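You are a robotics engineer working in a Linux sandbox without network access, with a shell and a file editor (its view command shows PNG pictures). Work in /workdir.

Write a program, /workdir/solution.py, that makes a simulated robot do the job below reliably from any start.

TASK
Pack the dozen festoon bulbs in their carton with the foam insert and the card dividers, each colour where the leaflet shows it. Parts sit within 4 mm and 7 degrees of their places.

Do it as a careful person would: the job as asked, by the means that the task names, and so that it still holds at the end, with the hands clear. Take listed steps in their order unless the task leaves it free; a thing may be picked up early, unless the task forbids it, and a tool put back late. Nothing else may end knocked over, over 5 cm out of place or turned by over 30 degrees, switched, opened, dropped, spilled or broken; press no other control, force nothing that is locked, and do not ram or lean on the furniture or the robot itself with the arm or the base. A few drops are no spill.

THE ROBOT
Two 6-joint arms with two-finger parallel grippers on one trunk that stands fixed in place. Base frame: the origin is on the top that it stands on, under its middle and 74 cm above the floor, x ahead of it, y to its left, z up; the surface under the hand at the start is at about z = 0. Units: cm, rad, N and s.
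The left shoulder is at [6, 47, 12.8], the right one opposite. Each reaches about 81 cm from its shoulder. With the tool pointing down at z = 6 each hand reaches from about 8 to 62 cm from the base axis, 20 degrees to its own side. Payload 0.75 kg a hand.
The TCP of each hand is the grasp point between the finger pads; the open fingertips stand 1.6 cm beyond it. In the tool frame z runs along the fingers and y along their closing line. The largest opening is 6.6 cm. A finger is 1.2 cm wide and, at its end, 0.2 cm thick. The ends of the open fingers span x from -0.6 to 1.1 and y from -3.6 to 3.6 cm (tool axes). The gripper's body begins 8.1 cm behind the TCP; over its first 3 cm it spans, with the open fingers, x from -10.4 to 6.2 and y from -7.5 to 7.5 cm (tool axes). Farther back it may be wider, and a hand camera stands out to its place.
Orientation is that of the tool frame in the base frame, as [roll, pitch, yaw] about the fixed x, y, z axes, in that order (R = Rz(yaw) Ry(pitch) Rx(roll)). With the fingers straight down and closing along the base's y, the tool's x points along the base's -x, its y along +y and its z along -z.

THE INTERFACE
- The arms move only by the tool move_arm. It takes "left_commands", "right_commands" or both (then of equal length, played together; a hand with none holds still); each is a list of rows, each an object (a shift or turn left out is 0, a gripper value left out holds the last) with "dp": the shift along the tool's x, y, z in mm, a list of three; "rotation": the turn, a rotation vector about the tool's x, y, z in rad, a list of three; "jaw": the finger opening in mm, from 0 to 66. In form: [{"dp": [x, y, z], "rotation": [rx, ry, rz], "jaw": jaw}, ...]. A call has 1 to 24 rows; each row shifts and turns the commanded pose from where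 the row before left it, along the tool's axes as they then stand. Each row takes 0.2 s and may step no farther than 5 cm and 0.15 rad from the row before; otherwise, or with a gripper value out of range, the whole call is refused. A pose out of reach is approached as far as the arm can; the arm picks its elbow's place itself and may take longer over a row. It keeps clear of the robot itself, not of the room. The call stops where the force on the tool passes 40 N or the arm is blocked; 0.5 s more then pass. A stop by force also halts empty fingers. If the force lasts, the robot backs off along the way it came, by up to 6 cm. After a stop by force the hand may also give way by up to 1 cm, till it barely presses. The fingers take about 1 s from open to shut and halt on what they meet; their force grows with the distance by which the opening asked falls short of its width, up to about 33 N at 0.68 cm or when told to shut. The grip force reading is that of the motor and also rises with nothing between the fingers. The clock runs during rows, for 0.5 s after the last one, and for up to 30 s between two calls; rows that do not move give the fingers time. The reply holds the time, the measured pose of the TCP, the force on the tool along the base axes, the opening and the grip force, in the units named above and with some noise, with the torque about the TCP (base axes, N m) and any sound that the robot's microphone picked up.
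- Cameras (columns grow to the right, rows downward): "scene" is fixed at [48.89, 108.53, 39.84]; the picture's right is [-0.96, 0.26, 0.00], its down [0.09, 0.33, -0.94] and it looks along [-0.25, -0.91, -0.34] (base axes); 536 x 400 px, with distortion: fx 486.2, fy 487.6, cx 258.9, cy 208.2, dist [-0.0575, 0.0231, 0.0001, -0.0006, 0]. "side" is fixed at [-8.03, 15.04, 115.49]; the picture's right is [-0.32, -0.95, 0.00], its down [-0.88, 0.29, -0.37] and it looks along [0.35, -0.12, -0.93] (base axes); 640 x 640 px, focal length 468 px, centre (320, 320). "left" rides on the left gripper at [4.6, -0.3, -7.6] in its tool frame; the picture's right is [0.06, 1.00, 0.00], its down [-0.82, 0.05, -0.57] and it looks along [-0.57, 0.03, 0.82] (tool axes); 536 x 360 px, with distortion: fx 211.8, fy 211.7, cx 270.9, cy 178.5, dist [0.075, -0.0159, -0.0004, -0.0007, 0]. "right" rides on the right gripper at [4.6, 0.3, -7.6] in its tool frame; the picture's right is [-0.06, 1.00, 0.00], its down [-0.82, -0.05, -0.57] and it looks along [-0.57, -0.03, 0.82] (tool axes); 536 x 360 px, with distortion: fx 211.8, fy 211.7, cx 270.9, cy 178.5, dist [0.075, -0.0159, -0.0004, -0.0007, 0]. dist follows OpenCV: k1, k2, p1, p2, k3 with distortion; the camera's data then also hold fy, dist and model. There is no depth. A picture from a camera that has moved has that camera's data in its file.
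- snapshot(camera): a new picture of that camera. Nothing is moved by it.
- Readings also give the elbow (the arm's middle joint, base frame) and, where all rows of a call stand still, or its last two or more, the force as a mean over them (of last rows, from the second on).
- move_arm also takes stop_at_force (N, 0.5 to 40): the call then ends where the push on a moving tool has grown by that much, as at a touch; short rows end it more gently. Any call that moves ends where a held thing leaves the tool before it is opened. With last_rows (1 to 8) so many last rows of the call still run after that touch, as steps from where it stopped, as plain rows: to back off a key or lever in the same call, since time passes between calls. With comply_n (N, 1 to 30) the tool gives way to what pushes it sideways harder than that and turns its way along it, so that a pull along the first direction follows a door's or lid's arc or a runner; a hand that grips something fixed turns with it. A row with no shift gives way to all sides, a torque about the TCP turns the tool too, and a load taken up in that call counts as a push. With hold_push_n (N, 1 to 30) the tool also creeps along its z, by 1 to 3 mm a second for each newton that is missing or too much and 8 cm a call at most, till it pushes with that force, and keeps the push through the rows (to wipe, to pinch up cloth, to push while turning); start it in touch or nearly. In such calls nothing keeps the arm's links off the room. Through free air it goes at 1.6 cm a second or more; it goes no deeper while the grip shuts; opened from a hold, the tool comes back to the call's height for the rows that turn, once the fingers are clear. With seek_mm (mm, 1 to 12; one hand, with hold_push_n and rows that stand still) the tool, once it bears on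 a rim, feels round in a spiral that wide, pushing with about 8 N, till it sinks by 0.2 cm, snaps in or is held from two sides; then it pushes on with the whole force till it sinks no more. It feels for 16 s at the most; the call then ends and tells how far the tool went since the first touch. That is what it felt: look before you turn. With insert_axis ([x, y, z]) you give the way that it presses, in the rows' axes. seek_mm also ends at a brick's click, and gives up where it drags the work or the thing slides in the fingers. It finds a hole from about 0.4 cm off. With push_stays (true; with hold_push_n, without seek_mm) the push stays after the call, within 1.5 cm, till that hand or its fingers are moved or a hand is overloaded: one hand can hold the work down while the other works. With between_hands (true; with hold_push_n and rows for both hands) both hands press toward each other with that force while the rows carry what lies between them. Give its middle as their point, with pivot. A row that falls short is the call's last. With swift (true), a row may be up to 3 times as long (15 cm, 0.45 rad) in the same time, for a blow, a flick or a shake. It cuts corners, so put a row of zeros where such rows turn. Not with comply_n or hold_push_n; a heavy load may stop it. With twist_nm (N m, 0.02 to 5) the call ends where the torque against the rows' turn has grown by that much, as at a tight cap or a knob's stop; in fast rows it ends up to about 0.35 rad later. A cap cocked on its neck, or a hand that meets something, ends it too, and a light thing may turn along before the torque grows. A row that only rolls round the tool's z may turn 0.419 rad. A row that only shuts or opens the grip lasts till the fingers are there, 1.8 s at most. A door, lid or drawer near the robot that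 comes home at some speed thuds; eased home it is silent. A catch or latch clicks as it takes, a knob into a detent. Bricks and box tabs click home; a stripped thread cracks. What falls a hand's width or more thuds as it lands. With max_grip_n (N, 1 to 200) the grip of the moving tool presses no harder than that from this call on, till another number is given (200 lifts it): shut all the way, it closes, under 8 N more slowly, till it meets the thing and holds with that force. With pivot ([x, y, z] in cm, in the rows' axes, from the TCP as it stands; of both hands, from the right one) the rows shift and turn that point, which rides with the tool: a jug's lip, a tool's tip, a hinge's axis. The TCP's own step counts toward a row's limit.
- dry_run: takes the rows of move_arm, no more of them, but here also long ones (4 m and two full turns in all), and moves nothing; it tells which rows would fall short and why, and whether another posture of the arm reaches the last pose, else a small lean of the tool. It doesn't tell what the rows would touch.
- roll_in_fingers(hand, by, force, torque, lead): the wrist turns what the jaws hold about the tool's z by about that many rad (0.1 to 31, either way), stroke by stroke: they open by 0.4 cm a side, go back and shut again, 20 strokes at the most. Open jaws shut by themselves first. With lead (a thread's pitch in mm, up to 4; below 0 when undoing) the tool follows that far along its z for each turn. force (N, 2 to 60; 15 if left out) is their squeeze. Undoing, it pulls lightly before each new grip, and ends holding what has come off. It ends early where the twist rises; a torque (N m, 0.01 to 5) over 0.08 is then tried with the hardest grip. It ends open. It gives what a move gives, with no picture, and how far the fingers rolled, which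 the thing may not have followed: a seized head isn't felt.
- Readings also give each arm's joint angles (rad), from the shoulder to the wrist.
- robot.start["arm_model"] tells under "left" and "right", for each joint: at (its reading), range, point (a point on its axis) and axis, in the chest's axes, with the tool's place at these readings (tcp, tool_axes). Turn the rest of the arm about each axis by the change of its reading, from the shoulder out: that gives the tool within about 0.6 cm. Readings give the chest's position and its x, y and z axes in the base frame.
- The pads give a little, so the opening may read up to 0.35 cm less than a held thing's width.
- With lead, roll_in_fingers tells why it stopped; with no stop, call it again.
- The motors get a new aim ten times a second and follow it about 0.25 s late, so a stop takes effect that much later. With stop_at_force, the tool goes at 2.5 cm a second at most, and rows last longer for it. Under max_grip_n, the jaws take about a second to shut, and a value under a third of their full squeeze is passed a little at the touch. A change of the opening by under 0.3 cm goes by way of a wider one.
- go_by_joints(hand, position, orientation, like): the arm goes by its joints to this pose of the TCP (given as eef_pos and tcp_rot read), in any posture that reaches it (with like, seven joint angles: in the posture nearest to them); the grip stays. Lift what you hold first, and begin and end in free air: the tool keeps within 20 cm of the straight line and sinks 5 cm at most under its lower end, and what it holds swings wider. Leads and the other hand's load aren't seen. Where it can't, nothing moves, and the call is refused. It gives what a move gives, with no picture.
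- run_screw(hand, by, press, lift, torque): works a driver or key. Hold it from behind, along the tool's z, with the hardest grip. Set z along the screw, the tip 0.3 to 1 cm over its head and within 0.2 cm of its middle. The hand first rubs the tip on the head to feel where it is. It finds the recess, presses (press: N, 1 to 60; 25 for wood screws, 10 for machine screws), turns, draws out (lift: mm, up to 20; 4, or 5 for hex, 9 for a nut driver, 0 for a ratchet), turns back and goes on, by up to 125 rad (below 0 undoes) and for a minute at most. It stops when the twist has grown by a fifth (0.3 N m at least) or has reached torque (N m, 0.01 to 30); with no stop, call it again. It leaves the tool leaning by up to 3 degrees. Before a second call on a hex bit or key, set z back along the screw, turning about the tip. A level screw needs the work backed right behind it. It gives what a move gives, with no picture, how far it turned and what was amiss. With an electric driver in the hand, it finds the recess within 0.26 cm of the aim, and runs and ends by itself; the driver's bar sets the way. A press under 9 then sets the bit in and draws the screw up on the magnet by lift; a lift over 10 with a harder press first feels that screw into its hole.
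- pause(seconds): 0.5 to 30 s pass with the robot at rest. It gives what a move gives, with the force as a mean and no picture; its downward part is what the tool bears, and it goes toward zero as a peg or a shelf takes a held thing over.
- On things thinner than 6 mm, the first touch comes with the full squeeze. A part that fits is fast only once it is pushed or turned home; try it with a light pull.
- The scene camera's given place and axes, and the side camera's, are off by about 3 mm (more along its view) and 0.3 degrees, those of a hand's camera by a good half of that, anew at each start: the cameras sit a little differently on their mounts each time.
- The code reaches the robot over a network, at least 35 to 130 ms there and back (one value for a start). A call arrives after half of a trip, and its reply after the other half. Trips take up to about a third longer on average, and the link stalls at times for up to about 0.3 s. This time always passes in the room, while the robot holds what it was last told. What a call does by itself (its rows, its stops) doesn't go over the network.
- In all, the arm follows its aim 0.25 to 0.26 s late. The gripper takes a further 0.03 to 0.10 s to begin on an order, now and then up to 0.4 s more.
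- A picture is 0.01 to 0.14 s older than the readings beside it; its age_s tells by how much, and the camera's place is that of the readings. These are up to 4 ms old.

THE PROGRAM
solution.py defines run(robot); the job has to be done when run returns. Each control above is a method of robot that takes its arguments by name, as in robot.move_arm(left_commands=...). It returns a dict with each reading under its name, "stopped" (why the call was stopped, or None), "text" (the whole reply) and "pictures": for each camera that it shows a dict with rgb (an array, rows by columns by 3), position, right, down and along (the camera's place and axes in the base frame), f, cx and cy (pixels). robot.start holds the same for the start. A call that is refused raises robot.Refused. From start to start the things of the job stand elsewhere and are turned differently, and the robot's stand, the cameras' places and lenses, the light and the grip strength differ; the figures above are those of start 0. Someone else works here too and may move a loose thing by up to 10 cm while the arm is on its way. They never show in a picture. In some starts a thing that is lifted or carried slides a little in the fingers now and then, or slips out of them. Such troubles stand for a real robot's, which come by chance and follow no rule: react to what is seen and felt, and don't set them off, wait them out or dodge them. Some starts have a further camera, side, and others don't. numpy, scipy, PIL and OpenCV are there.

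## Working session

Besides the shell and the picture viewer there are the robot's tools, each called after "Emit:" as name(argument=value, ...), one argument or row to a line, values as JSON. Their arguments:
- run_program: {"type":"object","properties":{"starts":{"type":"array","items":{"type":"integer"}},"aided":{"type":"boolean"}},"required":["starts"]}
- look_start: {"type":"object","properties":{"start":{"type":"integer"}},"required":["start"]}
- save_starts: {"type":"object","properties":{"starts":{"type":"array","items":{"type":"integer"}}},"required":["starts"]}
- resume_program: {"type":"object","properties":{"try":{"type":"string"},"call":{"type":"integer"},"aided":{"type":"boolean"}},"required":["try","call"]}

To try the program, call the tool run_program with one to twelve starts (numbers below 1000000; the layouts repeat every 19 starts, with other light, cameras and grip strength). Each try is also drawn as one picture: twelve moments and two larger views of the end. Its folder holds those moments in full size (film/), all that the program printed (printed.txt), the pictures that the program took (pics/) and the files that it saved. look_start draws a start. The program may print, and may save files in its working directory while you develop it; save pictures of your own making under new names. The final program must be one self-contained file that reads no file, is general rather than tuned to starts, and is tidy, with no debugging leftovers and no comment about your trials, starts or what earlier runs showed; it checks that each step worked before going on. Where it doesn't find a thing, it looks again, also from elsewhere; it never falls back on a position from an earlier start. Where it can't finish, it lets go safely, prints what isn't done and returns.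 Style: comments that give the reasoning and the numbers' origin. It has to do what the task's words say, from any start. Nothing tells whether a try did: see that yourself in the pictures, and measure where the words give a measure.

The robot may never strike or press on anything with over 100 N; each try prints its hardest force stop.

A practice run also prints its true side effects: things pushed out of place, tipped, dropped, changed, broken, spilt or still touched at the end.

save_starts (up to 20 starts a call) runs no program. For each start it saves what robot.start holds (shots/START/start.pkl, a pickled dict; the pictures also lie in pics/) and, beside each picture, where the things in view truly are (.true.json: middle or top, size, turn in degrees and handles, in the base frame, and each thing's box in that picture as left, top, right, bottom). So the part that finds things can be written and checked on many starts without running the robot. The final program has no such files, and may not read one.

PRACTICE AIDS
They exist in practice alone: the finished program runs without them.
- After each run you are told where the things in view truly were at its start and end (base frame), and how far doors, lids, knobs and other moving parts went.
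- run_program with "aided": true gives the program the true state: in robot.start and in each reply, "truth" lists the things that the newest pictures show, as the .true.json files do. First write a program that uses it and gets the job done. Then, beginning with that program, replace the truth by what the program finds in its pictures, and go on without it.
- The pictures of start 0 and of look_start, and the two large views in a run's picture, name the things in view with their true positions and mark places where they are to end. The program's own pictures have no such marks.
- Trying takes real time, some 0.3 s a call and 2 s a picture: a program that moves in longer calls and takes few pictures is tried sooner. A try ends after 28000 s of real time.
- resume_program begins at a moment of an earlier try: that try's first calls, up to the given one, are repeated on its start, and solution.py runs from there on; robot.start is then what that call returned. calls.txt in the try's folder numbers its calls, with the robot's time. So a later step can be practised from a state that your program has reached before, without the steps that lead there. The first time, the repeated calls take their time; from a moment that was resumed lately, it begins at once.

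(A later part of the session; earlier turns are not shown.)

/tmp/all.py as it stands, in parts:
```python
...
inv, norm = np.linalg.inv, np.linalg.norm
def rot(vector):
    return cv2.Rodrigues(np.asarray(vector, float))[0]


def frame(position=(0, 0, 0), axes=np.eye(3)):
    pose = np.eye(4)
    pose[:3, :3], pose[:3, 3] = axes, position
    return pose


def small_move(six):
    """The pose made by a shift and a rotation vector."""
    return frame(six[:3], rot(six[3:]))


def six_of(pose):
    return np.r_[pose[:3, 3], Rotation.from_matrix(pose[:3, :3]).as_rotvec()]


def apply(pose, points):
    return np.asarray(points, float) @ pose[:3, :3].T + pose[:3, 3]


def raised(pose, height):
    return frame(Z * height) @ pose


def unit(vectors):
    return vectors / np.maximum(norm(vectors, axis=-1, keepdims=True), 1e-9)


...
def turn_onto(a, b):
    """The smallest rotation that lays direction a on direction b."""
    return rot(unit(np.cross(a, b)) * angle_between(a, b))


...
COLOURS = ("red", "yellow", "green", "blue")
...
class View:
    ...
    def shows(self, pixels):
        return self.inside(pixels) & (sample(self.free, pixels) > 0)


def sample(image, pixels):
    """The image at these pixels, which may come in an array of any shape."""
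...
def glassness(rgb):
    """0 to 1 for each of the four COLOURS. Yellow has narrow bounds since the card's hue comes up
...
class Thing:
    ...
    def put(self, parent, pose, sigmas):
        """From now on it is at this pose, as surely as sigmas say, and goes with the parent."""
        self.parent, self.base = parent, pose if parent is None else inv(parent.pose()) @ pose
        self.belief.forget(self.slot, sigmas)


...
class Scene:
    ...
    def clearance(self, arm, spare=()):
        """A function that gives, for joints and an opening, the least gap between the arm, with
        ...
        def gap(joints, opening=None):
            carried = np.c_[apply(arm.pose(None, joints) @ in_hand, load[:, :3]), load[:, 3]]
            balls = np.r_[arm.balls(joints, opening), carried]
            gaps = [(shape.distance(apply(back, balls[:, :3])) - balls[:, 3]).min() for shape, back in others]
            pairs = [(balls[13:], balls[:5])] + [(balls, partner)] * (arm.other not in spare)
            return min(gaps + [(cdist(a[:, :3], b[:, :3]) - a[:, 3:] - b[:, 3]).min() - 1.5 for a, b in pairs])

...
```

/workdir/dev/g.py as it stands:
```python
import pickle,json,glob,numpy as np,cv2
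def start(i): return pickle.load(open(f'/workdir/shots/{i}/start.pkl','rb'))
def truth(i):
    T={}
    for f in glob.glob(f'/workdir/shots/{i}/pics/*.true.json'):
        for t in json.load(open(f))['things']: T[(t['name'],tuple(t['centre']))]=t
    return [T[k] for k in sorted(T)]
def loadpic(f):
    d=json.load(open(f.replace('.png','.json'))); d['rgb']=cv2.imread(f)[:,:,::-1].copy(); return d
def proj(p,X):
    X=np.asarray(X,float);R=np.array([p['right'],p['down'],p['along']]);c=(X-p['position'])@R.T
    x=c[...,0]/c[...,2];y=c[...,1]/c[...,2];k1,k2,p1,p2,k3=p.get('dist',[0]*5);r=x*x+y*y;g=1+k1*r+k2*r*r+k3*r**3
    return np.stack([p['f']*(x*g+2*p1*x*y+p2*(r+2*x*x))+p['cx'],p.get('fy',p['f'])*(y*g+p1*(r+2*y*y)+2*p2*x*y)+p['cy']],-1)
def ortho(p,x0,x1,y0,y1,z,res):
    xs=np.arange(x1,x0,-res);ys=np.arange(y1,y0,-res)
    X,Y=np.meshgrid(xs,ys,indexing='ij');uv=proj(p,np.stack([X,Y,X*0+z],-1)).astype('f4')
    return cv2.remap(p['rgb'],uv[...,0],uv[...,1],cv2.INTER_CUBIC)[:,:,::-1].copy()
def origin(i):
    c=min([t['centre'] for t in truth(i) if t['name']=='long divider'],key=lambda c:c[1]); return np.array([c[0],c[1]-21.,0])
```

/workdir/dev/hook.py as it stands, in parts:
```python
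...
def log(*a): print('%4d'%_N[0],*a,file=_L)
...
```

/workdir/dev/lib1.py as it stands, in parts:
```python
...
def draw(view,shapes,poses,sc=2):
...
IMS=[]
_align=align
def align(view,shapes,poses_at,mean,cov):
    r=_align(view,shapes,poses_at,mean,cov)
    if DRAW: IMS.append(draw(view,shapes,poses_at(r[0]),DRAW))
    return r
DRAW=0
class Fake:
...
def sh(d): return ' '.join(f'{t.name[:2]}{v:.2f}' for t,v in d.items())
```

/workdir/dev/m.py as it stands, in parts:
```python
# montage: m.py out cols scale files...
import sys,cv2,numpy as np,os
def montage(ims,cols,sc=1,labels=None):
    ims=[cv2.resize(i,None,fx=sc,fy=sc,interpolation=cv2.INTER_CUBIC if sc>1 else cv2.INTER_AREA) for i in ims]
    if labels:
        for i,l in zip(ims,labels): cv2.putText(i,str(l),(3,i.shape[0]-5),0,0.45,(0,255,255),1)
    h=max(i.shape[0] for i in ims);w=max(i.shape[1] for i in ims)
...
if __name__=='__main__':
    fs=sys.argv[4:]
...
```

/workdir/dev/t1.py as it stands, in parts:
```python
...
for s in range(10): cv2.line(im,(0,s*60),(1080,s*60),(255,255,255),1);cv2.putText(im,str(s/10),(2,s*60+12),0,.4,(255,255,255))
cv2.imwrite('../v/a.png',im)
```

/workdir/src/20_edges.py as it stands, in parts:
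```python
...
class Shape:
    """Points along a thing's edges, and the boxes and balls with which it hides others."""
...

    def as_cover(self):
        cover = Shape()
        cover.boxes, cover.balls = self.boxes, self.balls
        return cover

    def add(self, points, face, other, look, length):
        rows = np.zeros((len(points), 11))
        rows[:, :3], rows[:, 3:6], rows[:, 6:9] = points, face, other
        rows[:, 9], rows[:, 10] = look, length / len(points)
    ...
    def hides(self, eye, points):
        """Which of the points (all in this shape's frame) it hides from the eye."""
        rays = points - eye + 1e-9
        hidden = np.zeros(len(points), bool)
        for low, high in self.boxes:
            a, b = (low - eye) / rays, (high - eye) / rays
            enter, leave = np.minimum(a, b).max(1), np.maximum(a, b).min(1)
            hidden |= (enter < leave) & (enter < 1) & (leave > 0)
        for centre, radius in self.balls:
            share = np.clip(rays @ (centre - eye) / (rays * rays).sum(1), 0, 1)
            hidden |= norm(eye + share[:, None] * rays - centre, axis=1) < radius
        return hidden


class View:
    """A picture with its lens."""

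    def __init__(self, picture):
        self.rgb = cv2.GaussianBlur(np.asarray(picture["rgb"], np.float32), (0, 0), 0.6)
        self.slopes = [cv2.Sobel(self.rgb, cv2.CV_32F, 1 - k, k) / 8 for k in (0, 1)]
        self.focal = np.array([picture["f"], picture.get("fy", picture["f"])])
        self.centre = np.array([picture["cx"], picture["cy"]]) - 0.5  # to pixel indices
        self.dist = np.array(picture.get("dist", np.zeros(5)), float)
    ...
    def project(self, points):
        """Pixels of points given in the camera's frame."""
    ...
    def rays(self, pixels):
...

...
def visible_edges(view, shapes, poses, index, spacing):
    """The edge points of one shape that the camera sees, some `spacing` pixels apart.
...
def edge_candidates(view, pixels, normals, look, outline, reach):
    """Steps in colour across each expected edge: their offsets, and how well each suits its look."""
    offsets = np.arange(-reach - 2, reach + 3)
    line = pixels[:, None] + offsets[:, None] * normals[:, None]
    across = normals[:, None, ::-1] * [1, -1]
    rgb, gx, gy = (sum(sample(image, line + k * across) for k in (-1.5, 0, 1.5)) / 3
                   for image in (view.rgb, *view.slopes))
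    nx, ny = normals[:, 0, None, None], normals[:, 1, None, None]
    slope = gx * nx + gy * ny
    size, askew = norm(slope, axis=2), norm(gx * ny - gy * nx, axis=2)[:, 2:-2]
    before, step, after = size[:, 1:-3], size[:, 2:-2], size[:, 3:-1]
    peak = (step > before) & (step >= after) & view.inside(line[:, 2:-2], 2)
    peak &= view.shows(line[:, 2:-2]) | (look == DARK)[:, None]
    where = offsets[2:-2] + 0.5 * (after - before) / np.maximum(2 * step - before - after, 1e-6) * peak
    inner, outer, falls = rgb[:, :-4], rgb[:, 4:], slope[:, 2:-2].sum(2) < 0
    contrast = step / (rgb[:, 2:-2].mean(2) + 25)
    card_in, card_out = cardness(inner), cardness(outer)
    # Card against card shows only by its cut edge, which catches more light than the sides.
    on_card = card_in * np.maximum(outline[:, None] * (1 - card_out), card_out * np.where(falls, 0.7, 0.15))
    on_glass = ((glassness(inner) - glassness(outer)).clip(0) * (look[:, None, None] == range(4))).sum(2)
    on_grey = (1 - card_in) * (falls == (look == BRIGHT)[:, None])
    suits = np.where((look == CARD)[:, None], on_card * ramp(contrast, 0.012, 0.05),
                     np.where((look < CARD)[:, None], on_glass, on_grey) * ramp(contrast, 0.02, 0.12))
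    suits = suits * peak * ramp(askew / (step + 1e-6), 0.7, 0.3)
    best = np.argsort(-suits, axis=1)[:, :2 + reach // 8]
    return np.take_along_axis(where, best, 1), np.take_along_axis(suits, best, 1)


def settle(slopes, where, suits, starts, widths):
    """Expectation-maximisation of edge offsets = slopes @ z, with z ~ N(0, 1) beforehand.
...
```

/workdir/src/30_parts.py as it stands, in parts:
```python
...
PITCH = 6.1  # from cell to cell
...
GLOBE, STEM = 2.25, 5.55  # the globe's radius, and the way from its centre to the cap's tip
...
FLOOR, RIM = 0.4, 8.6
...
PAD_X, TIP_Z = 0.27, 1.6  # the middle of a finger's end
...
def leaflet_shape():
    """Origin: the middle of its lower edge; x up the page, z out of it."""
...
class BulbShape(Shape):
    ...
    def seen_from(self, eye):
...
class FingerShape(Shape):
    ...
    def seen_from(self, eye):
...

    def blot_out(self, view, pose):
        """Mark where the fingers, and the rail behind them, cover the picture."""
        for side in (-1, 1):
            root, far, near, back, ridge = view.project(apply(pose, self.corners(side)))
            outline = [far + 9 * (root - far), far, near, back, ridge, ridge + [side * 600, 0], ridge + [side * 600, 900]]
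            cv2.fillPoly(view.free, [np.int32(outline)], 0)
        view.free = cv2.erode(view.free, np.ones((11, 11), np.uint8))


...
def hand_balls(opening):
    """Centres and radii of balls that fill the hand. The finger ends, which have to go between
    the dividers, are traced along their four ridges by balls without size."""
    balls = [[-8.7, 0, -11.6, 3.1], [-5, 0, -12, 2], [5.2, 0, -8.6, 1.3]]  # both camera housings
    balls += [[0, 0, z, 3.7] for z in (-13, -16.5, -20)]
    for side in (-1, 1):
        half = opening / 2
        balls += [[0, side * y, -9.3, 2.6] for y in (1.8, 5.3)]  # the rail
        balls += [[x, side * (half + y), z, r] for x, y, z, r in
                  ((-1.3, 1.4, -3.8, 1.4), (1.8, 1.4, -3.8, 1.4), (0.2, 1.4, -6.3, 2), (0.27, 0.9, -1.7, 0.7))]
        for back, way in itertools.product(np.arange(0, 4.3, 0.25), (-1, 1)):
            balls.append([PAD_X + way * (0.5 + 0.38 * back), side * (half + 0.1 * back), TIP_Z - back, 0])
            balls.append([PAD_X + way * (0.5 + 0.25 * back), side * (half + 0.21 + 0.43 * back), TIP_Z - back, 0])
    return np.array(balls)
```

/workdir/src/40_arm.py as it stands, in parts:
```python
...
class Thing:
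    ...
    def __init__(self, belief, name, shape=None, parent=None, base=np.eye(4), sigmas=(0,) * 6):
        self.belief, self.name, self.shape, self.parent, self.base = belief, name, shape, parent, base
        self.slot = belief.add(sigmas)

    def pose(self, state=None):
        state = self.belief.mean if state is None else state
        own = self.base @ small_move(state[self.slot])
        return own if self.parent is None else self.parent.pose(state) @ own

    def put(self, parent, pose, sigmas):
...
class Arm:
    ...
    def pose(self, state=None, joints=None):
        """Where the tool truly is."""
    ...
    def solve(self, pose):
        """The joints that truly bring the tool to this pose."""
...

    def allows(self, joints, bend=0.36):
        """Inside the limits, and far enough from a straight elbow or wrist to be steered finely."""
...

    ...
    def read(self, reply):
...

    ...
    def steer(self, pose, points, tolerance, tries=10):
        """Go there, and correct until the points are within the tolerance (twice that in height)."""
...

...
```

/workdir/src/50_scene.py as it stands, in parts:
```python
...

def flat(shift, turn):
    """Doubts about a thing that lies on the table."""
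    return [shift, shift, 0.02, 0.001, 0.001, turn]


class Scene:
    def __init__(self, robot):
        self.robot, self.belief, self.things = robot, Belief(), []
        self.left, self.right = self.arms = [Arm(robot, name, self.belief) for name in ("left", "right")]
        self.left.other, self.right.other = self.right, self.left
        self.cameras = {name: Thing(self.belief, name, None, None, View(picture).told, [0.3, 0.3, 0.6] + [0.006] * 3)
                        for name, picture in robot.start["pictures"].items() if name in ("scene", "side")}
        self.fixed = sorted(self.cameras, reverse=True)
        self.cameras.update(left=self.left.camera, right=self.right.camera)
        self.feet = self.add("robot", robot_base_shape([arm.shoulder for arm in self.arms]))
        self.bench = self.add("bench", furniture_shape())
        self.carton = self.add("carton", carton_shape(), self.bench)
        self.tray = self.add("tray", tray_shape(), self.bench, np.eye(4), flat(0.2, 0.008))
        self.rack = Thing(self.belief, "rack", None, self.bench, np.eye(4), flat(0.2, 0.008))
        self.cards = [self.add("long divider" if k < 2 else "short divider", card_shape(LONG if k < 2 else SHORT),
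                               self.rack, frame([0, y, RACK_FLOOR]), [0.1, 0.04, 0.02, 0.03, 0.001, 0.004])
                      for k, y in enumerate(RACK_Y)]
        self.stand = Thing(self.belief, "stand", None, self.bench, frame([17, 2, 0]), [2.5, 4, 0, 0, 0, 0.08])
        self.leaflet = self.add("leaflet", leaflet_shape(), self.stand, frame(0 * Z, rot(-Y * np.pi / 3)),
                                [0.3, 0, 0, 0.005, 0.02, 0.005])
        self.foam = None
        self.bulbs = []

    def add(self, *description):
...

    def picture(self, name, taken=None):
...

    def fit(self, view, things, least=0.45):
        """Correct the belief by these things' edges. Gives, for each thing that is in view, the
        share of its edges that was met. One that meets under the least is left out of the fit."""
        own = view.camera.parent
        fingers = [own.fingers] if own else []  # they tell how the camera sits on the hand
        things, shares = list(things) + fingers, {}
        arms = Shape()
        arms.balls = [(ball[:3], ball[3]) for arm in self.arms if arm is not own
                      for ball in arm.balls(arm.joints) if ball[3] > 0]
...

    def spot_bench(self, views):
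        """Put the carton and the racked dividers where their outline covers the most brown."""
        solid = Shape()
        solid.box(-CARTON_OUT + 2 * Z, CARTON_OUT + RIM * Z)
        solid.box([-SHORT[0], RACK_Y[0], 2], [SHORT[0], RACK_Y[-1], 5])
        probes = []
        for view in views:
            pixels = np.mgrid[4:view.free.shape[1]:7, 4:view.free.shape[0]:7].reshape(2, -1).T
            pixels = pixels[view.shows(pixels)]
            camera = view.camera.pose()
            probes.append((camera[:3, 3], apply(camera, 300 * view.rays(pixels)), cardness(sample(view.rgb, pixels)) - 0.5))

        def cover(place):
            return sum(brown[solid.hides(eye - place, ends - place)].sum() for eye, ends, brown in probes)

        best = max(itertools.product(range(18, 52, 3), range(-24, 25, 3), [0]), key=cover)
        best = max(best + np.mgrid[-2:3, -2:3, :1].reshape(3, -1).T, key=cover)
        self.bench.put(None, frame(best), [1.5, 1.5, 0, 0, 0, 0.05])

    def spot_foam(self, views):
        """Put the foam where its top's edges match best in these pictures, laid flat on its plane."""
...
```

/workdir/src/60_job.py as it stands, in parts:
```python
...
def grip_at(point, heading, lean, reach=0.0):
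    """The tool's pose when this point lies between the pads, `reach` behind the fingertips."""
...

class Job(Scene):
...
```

View /workdir/v/a.png

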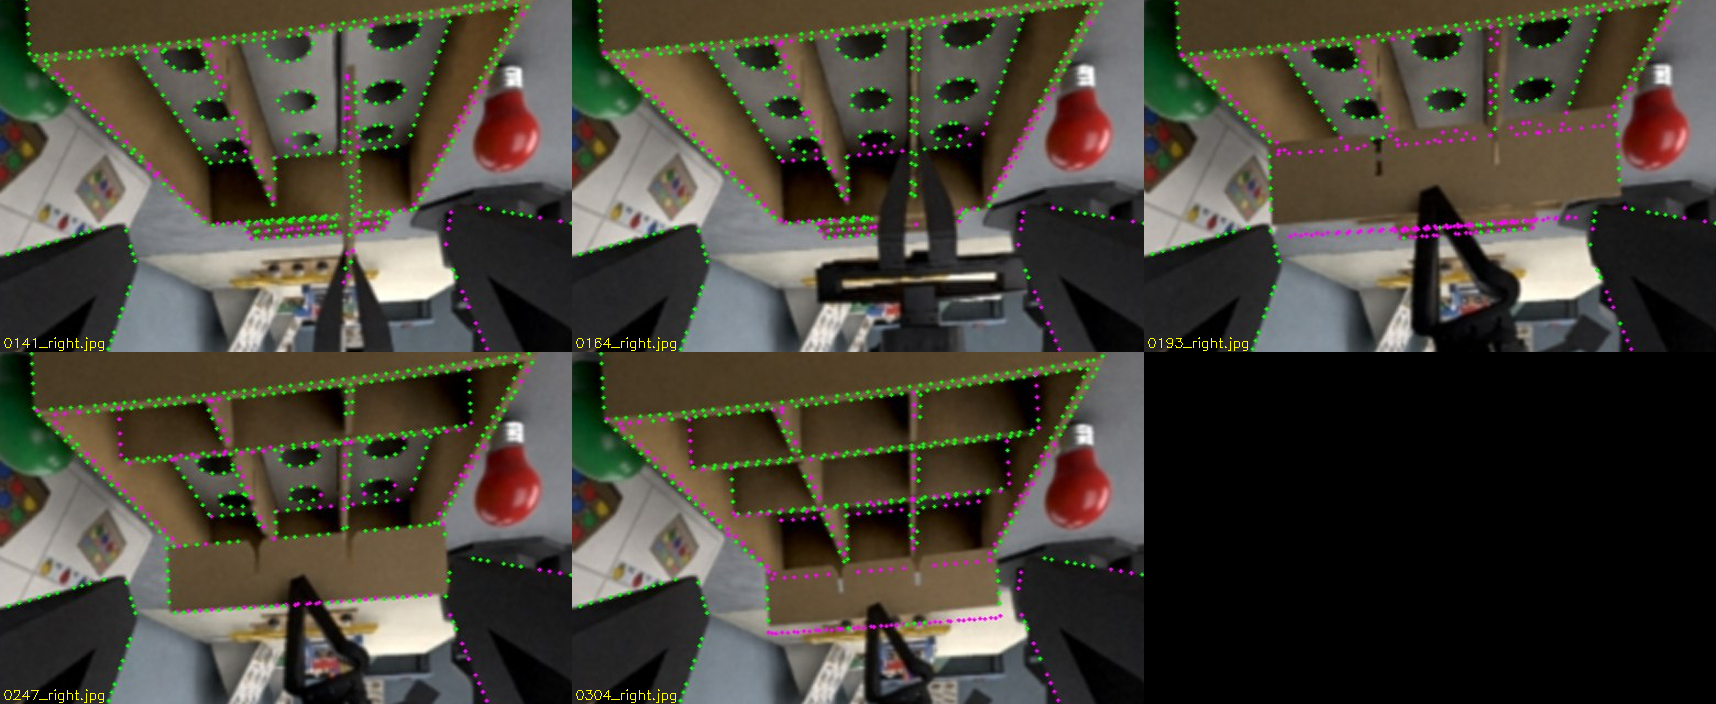

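```bash
cd /workdir
python3 - <<'E'
p='src/20_edges.py';s=open(p).read()
a=s.index("def align(")
s=s[:a]+'''def align(sights, poses_at, mean, cov):
    """Correct a Gaussian estimate so that shapes' edges lie on those of some pictures.

    A sight is a view with its list of shapes; poses_at(state) gives, sight by sight, each shape's
    pose in the camera's frame. Returns the new mean and covariance and, for each sight and shape,
    how many of its edge points were met and how many were in view.
    """
    poses = poses_at(mean)
    tally = np.zeros((*poses.shape[:2], 2))
    used = [(v, k) for v, (view, shapes) in enumerate(sights) for k, shape in enumerate(shapes)
            if len(shape.edges) and len(visible_edges(view, shapes, poses[v], k, 5)[0])]
    if not used:
        return mean, cov, tally
    # Only the few directions of the state that move these shapes are searched.
    spread, axes = np.linalg.eigh(cov)
    root = axes[:, spread > 1e-12] * np.sqrt(spread[spread > 1e-12])
    moves = inv(poses) @ np.array([poses_at(mean + 1e-3 * column) for column in root.T])
    effect = np.concatenate([moves[:, v, k, (0, 1, 2, 2, 0, 1), (3, 3, 3, 1, 2, 0)].T for v, k in used]) * 1e3
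    _, sizes, ways = np.linalg.svd(effect, full_matrices=False)
    basis = root @ ways[sizes > 1e-4].T
    z, info = np.zeros(basis.shape[1]), np.eye(basis.shape[1])
    for stage in range(3):
        state = mean + basis @ z
        poses = poses_at(state)
        nudged = np.array([poses_at(state + 1e-3 * column) for column in basis.T])
        edges = [visible_edges(*sights[v], poses[v], k, 5 if stage else 8) for v, k in used]
        slopes = []
        for (v, k), (points, pixels, normals, *_) in zip(used, edges):
            moved = sights[v][0].project(points @ nudged[:, v, k, :3, :3].transpose(0, 2, 1) + nudged[:, v, k, None, :3, 3])
            slopes.append(((moved - pixels) * normals).sum(2).T * 1e3)
        owner = np.concatenate([[n] * len(part) for n, part in enumerate(slopes)])
        if len(owner) < 8:
            return mean, cov, tally
        if stage == 0:
            doubt = max(np.percentile(norm(part, axis=1), 80) for part in slopes if len(part))  # in pixels
            reach = int(np.clip(3 * doubt + 3, 6, 48))
            starts = np.random.default_rng(0).normal(size=(int(np.clip(25 * doubt, 32, 300)), len(z)))
            starts[0] = 0
            widths = np.geomspace(np.clip(doubt / 2, 1.5, 6), 1.2, 5)
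        else:
            reach, starts, widths = 6, z[None], (2, 1.3, 0.9) if stage == 1 else (0.9, 0.7)
        found = [edge_candidates(sights[v][0], *part[1:], reach) for (v, _), part in zip(used, edges) if len(part[0])]
        where, suits = (np.concatenate(part) for part in zip(*found))
        slopes = np.concatenate(slopes)
        z, info, met = settle(slopes, where + (slopes @ z)[:, None], suits, starts, widths)
    for n, place in enumerate(used):
        tally[place] = (met[owner == n] > 0.12).sum(), (owner == n).sum()
    return mean + basis @ z, cov - basis @ (np.eye(len(z)) - inv(info)) @ basis.T, tally
'''
s=s.replace("card_out * np.where(falls, 0.7, 0.15))","card_out * np.where(falls, 0.7, 0.4))").replace("on_grey = (1 - card_in) *","on_grey = (1 - 0.7 * card_in) *")
s=s.replace("# Card against card shows only by its cut edge, which catches more light than the sides.","# Card against card shows mainly by its cut edge, which mostly catches more light than the sides.")
open(p,'w').write(s)
p='src/50_scene.py';s=open(p).read()
a=s.index("    def fit(");b=s.index("    def spot_bench")
s=s[:a]+'''    def fit(self, views, things, least=0.45):
        """Correct the belief by these things' edges. Gives, for each thing that is in view, the
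        share of its edges that was met. One that meets under the least is left out of the fit."""
        everything = self.things + [arm.fingers for arm in self.arms]
        things, shares = list(things), {}

        def shape_in(view, thing):
            if thing.parent is view.camera.parent and thing not in self.things or thing in things:
                # The own fingers tell how the camera sits on its hand.
                return thing.shape.seen_from((inv(thing.pose()) @ view.camera.pose())[:3, 3])
            return thing.shape.as_cover()

        def poses_at(state):
            cameras = inv([view.camera.pose(state) for view in views])
            return cameras[:, None] @ np.array([thing.pose(state) for thing in everything])

        for view in views:  # lens and light shift the edges a little, and differently in each picture
            self.belief.doubt(view.camera.slot, [0.005] * 3 + [0.0003] * 3)
        while things:
            sights = [(view, [shape_in(view, thing) for thing in everything]) for view in views]
            mean, cov, tally = align(sights, poses_at, self.belief.mean, self.belief.cov)
            tally = {thing: tally[:, everything.index(thing)].sum(0) for thing in things}
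            shares.update({thing: met / count for thing, (met, count) in tally.items() if count >= 8})
            things = [thing for thing, (met, count) in tally.items() if met >= least * count]
            if len(things) == len(tally):
                self.belief.mean, self.belief.cov = mean, cov
                break
        return shares

    def look(self, names, things, least=0.45):
        return self.fit([self.picture(name) for name in names], things, least)

'''+s[b:]
open(p,'w').write(s)
p='src/30_parts.py';s=open(p).read()
s=s.replace('''    def blot_out(self''','''    def as_cover(self):
        """To other cameras it is the whole arm that hides things."""
        cover, balls = Shape(), self.arm.balls(self.arm.joints)
        balls = balls[balls[:, 3] > 0]
        cover.balls = list(zip(apply(inv(self.arm.pose()), balls[:, :3]), balls[:, 3]))
        return cover

    def blot_out(self''')
open(p,'w').write(s)
p='src/20_edges.py';s=open(p).read()
a=s.index("        hidden = np.zeros(len(points), bool)");b=s.index("class View")
s=s[:a]+'''        hidden = np.zeros(len(points), bool)
        if self.boxes:
            ways = (np.array(self.boxes)[:, :, None] - eye) / rays
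            enter, leave = ways.min(1).max(2), ways.max(1).min(2)
            hidden |= ((enter < leave) & (enter < 1) & (leave > 0)).any(0)
        if self.balls:
            centres, radii = (np.array(part) for part in zip(*self.balls))
            share = np.clip(rays @ (centres - eye).T / (rays * rays).sum(1, keepdims=True), 0, 1)
            hidden |= (norm(eye + share[..., None] * rays[:, None] - centres, axis=2) < radii).any(1)
        return hidden


'''+s[b:]
open(p,'w').write(s)
p='src/40_arm.py';s=open(p).read()
s=s.replace('''        own = self.base @ small_move(state[self.slot])
        return own if self.parent is None else self.parent.pose(state) @ own
''','''        key = state[self.slot].tobytes()
        if key != self.known[0]:
            self.known = key, small_move(state[self.slot])
        own = self.base @ self.known[1]
        return own if self.parent is None else self.parent.pose(state) @ own
''').replace("        self.slot = belief.add(sigmas)\n","        self.slot, self.known = belief.add(sigmas), (None, None)\n")
open(p,'w').write(s)
E
cd dev; cat > t5.py <<'E'
import lib1
from lib1 import *
lib1.align=lib1._align
for i in (8,):
    R=Fake(i);S=Job(R);V=[S.picture(n,R.start) for n in S.fixed+['left','right']]
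    S.spot_bench(V);S.spot_foam(V[:2]);t=time.time()
    for v in V: print(sh(S.fit([v],[S.carton,S.tray,*S.cards,S.foam])),time.time()-t)
    print(sh(S.fit(V,[S.leaflet])),time.time()-t,six_of(S.stand.pose()))
    arm=S.left;gap=S.clearance(arm,(S.foam,S.right))
    for b in(0,-1,1):
      for a in (-1,1):
        for h in(-1.57,1.57):
          grip=grip_at([a*PITCH,b*PITCH,2.5],h,0,1.1)
          goal=frame(FLOOR*Z,rot(Z*1.57*a));ends=S.foam.pose(),S.bench.pose()@goal
          st=[arm.solve(raised(p,hh)@grip) for p in ends for hh in(0,10.2)]
          print(a,b,h,[arm.allows(j) for j in st],np.array([gap(j,5.5) for j in st]),st[3])
E
OMP_NUM_THREADS=1 python3 t5.py
```

```text
ca0.80 tr0.61 lo0.35 lo0.39 sh0.57 sh0.79 sh0.56 fo0.99 0.6370837688446045
ca0.80 tr0.65 lo0.54 lo0.71 sh0.68 sh0.60 sh0.47 fo0.83 0.9282271862030029
ca0.87 lo0.97 lo0.94 sh1.00 sh1.00 sh0.97 fo0.96 1.4127967357635498
ca0.93 tr0.80 lo0.90 1.7760121822357178
le0.98 2.1467113494873047 [53.624 -7.241  0.     0.    -0.    -0.002]
-1 0 -1.57 [True, True, True, False] [1.428 5.7   0.358 4.731] [-1.023  0.86   0.51  -0.011  1.732  2.038]
-1 0 1.57 [True, True, True, False] [1.428 5.7   0.358 4.732] [-1.015  0.89   0.453 -0.011  1.759 -1.094]
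1 0 -1.57 [True, True, True, False] [1.429 5.7   0.358 4.732] [-1.015  0.89   0.452 -0.011  1.76  -1.094]
1 0 1.57 [True, True, True, False] [1.429 5.7   0.358 4.731] [-1.023  0.86   0.509 -0.011  1.732  2.041]
-1 -1 -1.57 [True, True, True, True] [1.428 5.7   0.189 4.341] [-1.122  0.663  0.872 -0.011  1.566  1.939]
-1 -1 1.57 [True, True, True, True] [1.428 5.7   0.235 4.344] [-1.113  0.675  0.852 -0.011  1.575 -1.192]
1 -1 -1.57 [True, True, False, False] [1.429 5.7   0.216 2.802] [-0.928  1.035  0.198 -0.011  1.869 -1.007]
1 -1 1.57 [True, True, False, False] [1.429 5.7   0.229 2.979] [-0.935  1.033  0.198 -0.011  1.871  2.129]
-1 1 -1.57 [True, True, False, False] [1.429 5.7   0.238 2.982] [-0.935  1.033  0.198 -0.011  1.871  2.126]
-1 1 1.57 [True, True, False, False] [1.429 5.7   0.218 2.806] [-0.928  1.035  0.198 -0.011  1.869 -1.007]
1 1 -1.57 [True, True, True, True] [1.429 5.7   0.245 4.35 ] [-1.112  0.675  0.852 -0.011  1.575 -1.192]
1 1 1.57 [True, True, True, True] [1.429 5.7   0.198 4.347] [-1.121  0.663  0.873 -0.011  1.566  1.943]
```

```bash
cd /workdir; python3 - <<'E'
p='src/30_parts.py';s=open(p).read()
a=s.index("        balls += [[x, side * (half + y), z, r]");b=s.index("        for back, way in")
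s=s[:a]+'''        balls += [[x, side * (half + 1.4), z, 1.4] for x, z in ((-1.3, -3.8), (1.8, -3.8), (-0.7, -6.2), (1.1, -6.2))]
        balls += [[PAD_X, side * (half + 0.9), -1.7, 0.7]]
'''+s[b:]
open(p,'w').write(s)
p='src/50_scene.py';s=open(p).read()
s+='''
    def spot_leaflet(self, views):
        """Put the leaflet where it is brightest inside its rim, compared with outside."""
        rim = self.leaflet.shape.edges[::10]
        probes = np.array([rim[:, :3] + way * rim[:, 6:9] for way in (-0.8, 0.8, 2)])
        lean = rot(-Y * np.pi / 3)
        poses = self.bench.pose() @ np.array([frame([x, y, 0.5], rot(Z * yaw) @ lean) for x, y, yaw in itertools.product(
            range(12, 25), range(-14, 18), np.linspace(-0.2, 0.2, 9))])
        contrast = 0
        for view in views:
            seen = inv(view.camera.pose()) @ poses
            pixels = view.project(probes @ seen[:, None, :3, :3].swapaxes(2, 3) + seen[:, None, None, :3, 3])
            light = np.log(sample(view.rgb.min(2), pixels) + 20)
            step = np.tanh(4 * (light[:, 0] - light[:, 1:].max(1)))
            contrast = contrast + ((step - 0.2) * view.shows(pixels).all(1)).sum(1)
        self.leaflet.put(self.bench, poses[contrast.argmax()], [0.6] * 3 + [0.025] * 3)
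        # The sheet is no precise part, so nothing else is corrected by it.
        kept = self.belief.mean.copy(), self.belief.cov.copy()
        share = self.fit(views, [self.leaflet]).get(self.leaflet, 0)
        found = inv(self.bench.pose()) @ self.leaflet.pose()
        self.belief.mean, self.belief.cov = kept
        self.leaflet.put(self.bench, self.bench.pose() @ found, FIXED)
        return share
'''
a=s.index("        self.stand = ");b=s.index("        self.foam = None")
s=s[:a]+'''        self.leaflet = self.add("leaflet", leaflet_shape(), self.bench, frame([30, 0, 0]))
'''+s[b:]
s=s.replace('''def flat(''','''FIXED = (0,) * 6


def flat(''')
open(p,'w').write(s)
s=open('dev/lib1.py').read()
a=s.index("def align(");b=s.index("DRAW=0")
s=s[:a]+'''def align(sights,poses_at,mean,cov):
    r=_align(sights,poses_at,mean,cov)
    if DRAW:
        for (v,shp),p in zip(sights,poses_at(r[0])): IMS.append(draw(v,shp,p,DRAW))
    return r
'''+s[b:]
open('dev/lib1.py','w').write(s)
E
cd dev; cat > t3.py <<'E'
import lib1
from lib1 import *
ims=[]
for i in range(int(sys.argv[1]),int(sys.argv[2])):
    for ns in (0,1):
        R=Fake(i)
        if ns: del R.start['pictures']['side']
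        S=Scene(R);V=[S.picture(n,R.start) for n in S.fixed+['left','right']]
        S.spot_bench(V);S.spot_foam(V[:-2])
        for v in V: S.fit([v],[S.carton,S.tray,*S.cards,S.foam])
        t=time.time();o=S.spot_leaflet(V);L=S.leaflet.pose()
        print(i,(six_of(S.rack.pose())[[0,1,5]]-[*origin(i)[:2],0]-[0,3,0]),L[:3,3].round(1),Rotation.from_matrix(L[:3,:3]).as_euler('xyz',degrees=True).round(1),'%.2f'%o,end='  ')
        if not ns:
            G=np.mgrid[14:-1:-.05,-5:-22:-.05,0:1][...,0].transpose(1,2,0);ims.append(sample(V[-1].rgb,V[-1].project(apply(inv(V[-1].camera.pose())@L,G)))[...,::-1].astype('u1').copy())
    print()
cv2.imwrite('../v/a%s.png'%sys.argv[1],montage(ims[:10],5,1))
E
export OMP_NUM_THREADS=1; python3 t3.py 19 38 > ../v/o1.txt & python3 t3.py 0 19| sed 's/  */ /g'; wait; cat ../v/o1.txt| sed 's/  */ /g'
```

```text
0 [-0.447 0.475 -0.002] [48.9 3.3 0.7] [ -0.5 -59.3 0.2] 0.97 0 [-0.391 0.557 -0.003] [48.9 3.5 0.7] [ -0.7 -59.7 0.3] 0.97 
1 [-0.004 0.055 0.002] [53.4 -0.4 0.9] [ -0.3 -59. 1.2] 0.99 1 [ 0.087 -0.072 0.002] [53.5 -0.5 0.7] [ -0.6 -59.9 1.4] 0.98 
2 [-0.084 0.165 0.002] [55. 2.6 0.8] [ -0.2 -59. 0.3] 0.98 2 [-0.105 0.336 0.001] [55. 2.7 0.7] [ -0.3 -59.5 0.3] 0.97 
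3 [ 0.315 -0.434 -0.001] [54.7 1.2 0.9] [ -0.3 -58.9 -0.7] 1.00 3 [ 0.217 -0.576 -0.002] [54.7 1.1 0.7] [ -0.6 -60.2 -0.7] 1.00 
4 [ 0.396 -0.394 -0. ] [53.5 0.2 0.8] [ -0.4 -59.3 -2. ] 0.98 4 [ 0.407 -0.569 -0. ] [53.2 0.1 1.1] [ -1.4 -59.5 -1.8] 0.97 
5 [-0.165 -0.218 0.001] [53.8 0.3 0.8] [ -0.6 -59.1 3.1] 1.00 5 [-0.186 -0.279 0.002] [53.8 0.2 0.7] [ -0.6 -59.7 3.1] 1.00 
6 [-0.23 0.016 0.001] [50.3 8.1 1. ] [ 0.1 -58.9 1.3] 0.94 6 [-0.124 0.185 0.003] [50.5 8.3 0.7] [ -0.5 -59.9 1.9] 0.90 
7 [ 0.108 -0.329 0.003] [54.7 9.6 0.7] [ -0.3 -59.4 -0.4] 0.96 7 [-0.275 -0.367 -0.001] [54.2 9.4 0.8] [ -0.8 -60. -0.7] 0.99 
8 [ 0.15 -0.249 -0. ] [54.1 -7.3 0.9] [ -0.2 -59.1 -0. ] 0.99 8 [ 0.218 -0.299 0.001] [54.4 -7.4 0.6] [ 0.3 -60.5 -0.1] 0.98 
9 [ 0.077 -0.149 0. ] [54.7 -2.2 0.7] [ -0.3 -59.1 1.7] 0.98 9 [ 0.047 -0.037 0. ] [54.7 -2. 0.6] [ -0.3 -59.3 1.8] 0.96 
10 [0.158 0.252 0.004] [54.5 1.3 0.9] [ -0.4 -59.2 0.6] 0.99 10 [0.582 0.425 0.006] [55. 1.4 0.7] [ -0.4 -60.6 0.4] 0.97 
11 [-0.082 0.523 -0. ] [47. 13.2 0.9] [ -0.5 -59.2 5.2] 0.82 11 [-0.509 1.709 0.006] [46.5 14.2 1.1] [ 1. -60. 4.8] 0.75 
12 [0.132 0.357 0.004] [52.2 13.4 0.9] [ -0.2 -59.2 0.9] 0.91 12 [0.199 0.422 0.006] [52.4 13.4 0.7] [ -0.7 -60.6 1.3] 0.88 
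13 [-0.074 -0.115 0.002] [53.1 2.5 0.8] [ -0.7 -59.3 5.7] 1.00 13 [-0.207 -0.096 0.001] [53. 2.5 0.7] [ -0.7 -59.7 5.6] 1.00 
14 [-0.152 0.073 -0. ] [54.5 -0.9 0.8] [ -0.4 -59.4 0.3] 0.98 14 [-0.281 0.186 -0.001] [54.5 -0.8 0.7] [ -0.6 -59.9 0.6] 0.98 
15 [0.019 0.056 0.002] [54.2 -7. 0.8] [ -0.6 -59.2 0.4] 0.96 15 [0.079 0.041 0.003] [54.3 -7. 0.7] [ -0.7 -59.6 0.5] 0.96 
16 [ 0.031 -0.098 -0.001] [54.3 3.8 0.7] [ -0.2 -58.7 2.5] 1.00 16 [ 0.052 -0.059 0.003] [54.4 4. 0.4] [ 0.2 -58.7 2.8] 1.00 
17 [-0.352 -0.209 -0. ] [53.3 -4.7 0.8] [ -0.5 -59.1 0.2] 0.99 17 [-0.224 -0.384 0.004] [53.5 -4.8 0.7] [ -0.6 -59.2 0.4] 0.99 
18 [-0.355 0.125 -0.002] [52.1 3.7 0.8] [ -0.4 -59.3 7.9] 0.99 18 [-0.297 0.256 -0. ] [52.1 3.8 0.7] [ -0.5 -59.9 7.9] 0.97 
19 [-0.205 0.209 0.005] [49. 3.3 0.8] [ -0.7 -59.5 0.7] 0.97 19 [-0.08 0.269 0.006] [49.1 3.3 0.7] [ -0.9 -59.8 0.9] 0.96 
20 [ 0.079 0.006 -0.001] [53.3 -0.6 1.2] [ -0.6 -59. 1.2] 0.97 20 [ 0.343 -0.192 0.002] [53.6 -0.7 1. ] [ -1.7 -60.6 1.7] 0.98 
21 [ 0.081 -0.032 0.002] [55.1 2.3 0.8] [ -0.3 -59.1 0.3] 0.97 21 [0.036 0.161 0.005] [55.2 2.5 0.6] [ -0.7 -60.2 0.7] 0.97 
22 [ 0.264 -0.257 0.004] [54.7 1.5 0.8] [ -0.3 -59.4 -0.5] 0.99 22 [ 0.184 -0.154 0.003] [54.7 1.6 0.6] [ -0.6 -60.2 -0.4] 1.00 
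23 [-0.074 -0.431 0.001] [53.1 0.2 0.8] [ -0.7 -59.1 -1.9] 0.99 23 [-0.093 -0.504 0.003] [53.1 0.2 0.6] [ -0.7 -59.4 -1.8] 1.00 
24 [ 0.005 -0.223 0.003] [54. 0.3 0.7] [ -0.4 -59.3 3.2] 1.00 24 [-0.175 -0.069 0.004] [53.7 0.5 0.7] [ -0.8 -59.8 3.5] 0.99 
25 [0.016 0.04 0.003] [50.6 8.2 0.9] [ 0.1 -58.9 1.4] 0.97 25 [0.064 0.057 0.004] [50.7 8.2 0.8] [ -0.2 -59.9 1.5] 0.96 
26 [ 0.52 -0.258 0.005] [55. 10.1 0.7] [ -0.3 -59.4 0.1] 0.98 26 [ 0.729 -0.375 0.008] [55.3 9.7 0.7] [ -0.4 -59.8 -0.4] 0.97 
27 [-0.038 -0.113 0.005] [53.9 -7.1 0.9] [ -0.2 -58.8 0.4] 0.99 27 [ 0.136 -0.048 0.006] [54.1 -7. 0.8] [ -0.7 -59.9 0.7] 1.00 
28 [ 0.236 -0.214 0. ] [54.7 -2.3 0.9] [ -0.3 -59. 1.7] 0.97 28 [ 0.315 -0.182 0.001] [54.8 -2.2 0.7] [ -0.6 -60.2 2. ] 0.95 
29 [-0.021 0.016 0.001] [54.3 1. 0.8] [ -0.3 -59. 0.2] 0.98 29 [0.409 0.198 0.004] [54.8 1.3 0.7] [ -0.4 -59.6 0.5] 0.98 
30 [-0.126 0.351 0.002] [47.1 12.9 0.7] [ -0.1 -59.2 4.7] 0.98 30 [-0.19 0.533 -0.001] [47.2 13. 0.7] [ -0.1 -59.4 4.7] 1.00 
31 [ 0.008 -0.055 -0. ] [52.2 12.9 0.8] [ -0.4 -58.8 1. ] 1.00 31 [ 0.068 0.106 -0.002] [52.4 13. 0.6] [ -0.8 -60. 1.2] 1.00 
32 [-0.185 -0.007 0.005] [52.9 2.6 0.8] [ -0.6 -59.1 5.8] 1.00 32 [-0.152 -0.039 0.004] [53.1 2.6 0.6] [ -0.5 -59.4 5.7] 1.00 
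33 [-0.431 0.24 -0.001] [54.1 -0.8 1. ] [ -0.4 -58.6 0.5] 0.98 33 [-0.986 0.372 -0. ] [53.7 -0.6 0.7] [ -0.7 -60.1 0.7] 0.83 
34 [-0.161 -0.08 -0.001] [54. -7.1 0.8] [ -0.4 -59.1 0.1] 0.97 34 [ 0.005 -0.163 -0.003] [54.2 -7.2 0.7] [ -0.7 -60.2 0.3] 0.94 
35 [ 0.152 -0.047 -0.002] [54.4 3.8 0.9] [ -0.1 -59. 2.3] 0.99 35 [ 0.226 -0.051 0.002] [54.4 3.8 0.8] [ -0. -59. 2.6] 0.99 
36 [-0.25 0.07 0.003] [53.4 -4.4 0.7] [ -0.6 -59.1 0.3] 0.98 36 [-0.152 0.001 0.004] [53.5 -4.5 0.6] [ -0.7 -59.3 0.4] 0.97 
37 [0.03 0.189 0.001] [52.4 3.8 0.7] [ -0.7 -59.2 8.2] 0.98 37 [-0.139 0.311 -0.001] [52.3 3.9 0.6] [ -0.7 -59.5 8. ] 0.98 
```

View /workdir/v/a0.png

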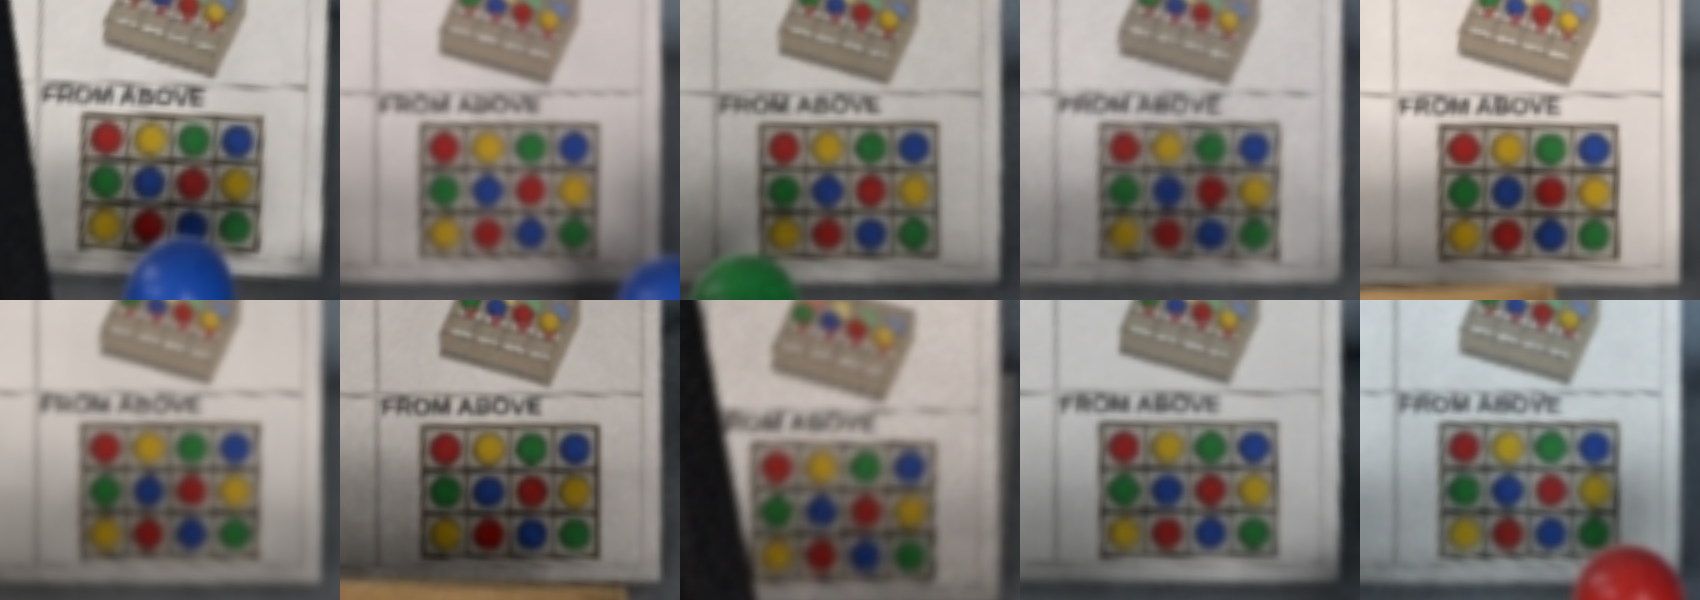

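```bash
cd /workdir; cat > src/25_globes.py <<'E'


def find_globes(view):
    """Round patches of the bulbs' colours: the colour, the ray to the middle and the angle to the rim."""
    glass, rng, found = glassness(view.rgb), np.random.default_rng(0), []
    turn = np.arange(60) * 2.4  # a sunflower's seeds sample a disc evenly
    disc = np.sqrt(np.arange(60) / 70)[:, None] * np.c_[np.cos(turn), np.sin(turn)]
    for colour in range(len(COLOURS)):
        mask = cv2.morphologyEx(np.uint8(glass[..., colour] > 0.5), cv2.MORPH_OPEN, np.ones((3, 3), np.uint8))
        outlines = cv2.findContours(mask, cv2.RETR_EXTERNAL, cv2.CHAIN_APPROX_NONE)[0]
        cv2.drawContours(mask, outlines, -1, 1, cv2.FILLED)  # over the white glints
        for outline in outlines:
            rays = view.rays(outline[:, 0])[view.shows(outline[:, 0])]
            while len(rays) > 25:
                # The rays that graze a ball form a cone, which any three of them define.
                a, b, c = rays[rng.integers(len(rays), size=(3, 400))]
                axes = unit(np.cross(b - a, c - a))
                axes *= np.sign((axes * a).sum(1))[:, None]
                angles = np.arccos((axes * a).sum(1).clip(0.7, 0.9995))
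                off = np.arccos((axes @ rays.T).clip(-1, 1)) - angles[:, None]
                on_rim = abs(off) < 0.004
                first = unit(np.cross(axes, a))
                across = np.stack([first, np.cross(axes, first)], 1)
                inside = view.project(axes[:, None] + np.tan(angles)[:, None, None] * (disc @ across))
                filled = sample(mask, inside).mean(1)
                best = np.argmax(on_rim.sum(1) * filled * (filled > 0.55))
                around = across[best] @ rays[on_rim[best]].T
                if filled[best] <= 0.55 or len(set(np.arctan2(*around) // (np.pi / 12))) < 11:  # of 24 sectors
                    break
                axis = np.linalg.lstsq(rays[on_rim[best]], np.ones(on_rim[best].sum()), rcond=None)[0]
                found.append((colour, unit(axis), np.arccos(min(1 / norm(axis), 0.9999))))
                rays = rays[off[best] > 0.012]
    return found
E
cd dev; cat > t6.py <<'E'
import lib1
from lib1 import *
ims=[];E=[]
for i in range(int(sys.argv[1]),int(sys.argv[2])):
    R=Fake(i);S=Scene(R);V=[S.picture(n,R.start) for n in S.fixed+['left','right']]
    S.spot_bench(V);S.spot_foam(V[:-2])
    for v in V: S.fit([v],[S.carton,S.tray,*S.cards,S.foam])
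    v=V[-1];t=time.time();G=find_globes(v);t=time.time()-t;im=v.rgb[...,::-1].astype('u1').copy();B=[b for b in truth(i) if 'bulb' in b['name']]
    for c,ax,an in G:
        p=apply(frame(origin(i)+[0,3,0])@inv(S.bench.pose())@v.camera.pose(),ax*GLOBE/np.sin(an))
        tt=np.arange(40)*np.pi/20;ring=np.c_[np.cos(tt)*np.sin(an),np.sin(tt)*np.sin(an),np.cos(an)+0*tt]@turn_onto(Z,ax).T
        ok=p[2]>-3
        cv2.polylines(im,[np.int32(v.project(ring)*16)],1,(255,255,255) if ok else (0,0,0),1,16,4)
        if ok:
            cv2.putText(im,'%.1f'%p[2],tuple(np.int32(v.project(ax)).tolist()),0,.45,(255,255,0))
            b=min(B,key=lambda b:norm(p[:2]-b['centre'][:2]))
            if norm(p[:2]-b['centre'][:2])<3: E.append(np.r_[p-b['centre']-1.65*Z,GLOBE/np.sin(an),c])
    ims.append(im[:280])
E=np.array(E);print(len(E),t,E.mean(0),E.std(0),abs(E).max(0));print([E[E[:,4]==c,2].mean() for c in range(4)])
cv2.imwrite('../v/a.png',montage(ims[:12],3,1))
E
OMP_NUM_THREADS=1 python3 t6.py 0 12
```

```text
36 0.05168652534484863 [-0.253  0.205  0.566 36.504  1.139] [0.845 0.63  1.054 7.614 1.134] [ 2.458  1.794  3.224 51.579  3.   ]
[np.float64(0.3707468356771843), np.float64(0.5233483867033928), np.float64(0.9639861548738073), np.float64(0.8548487702629353)]
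```

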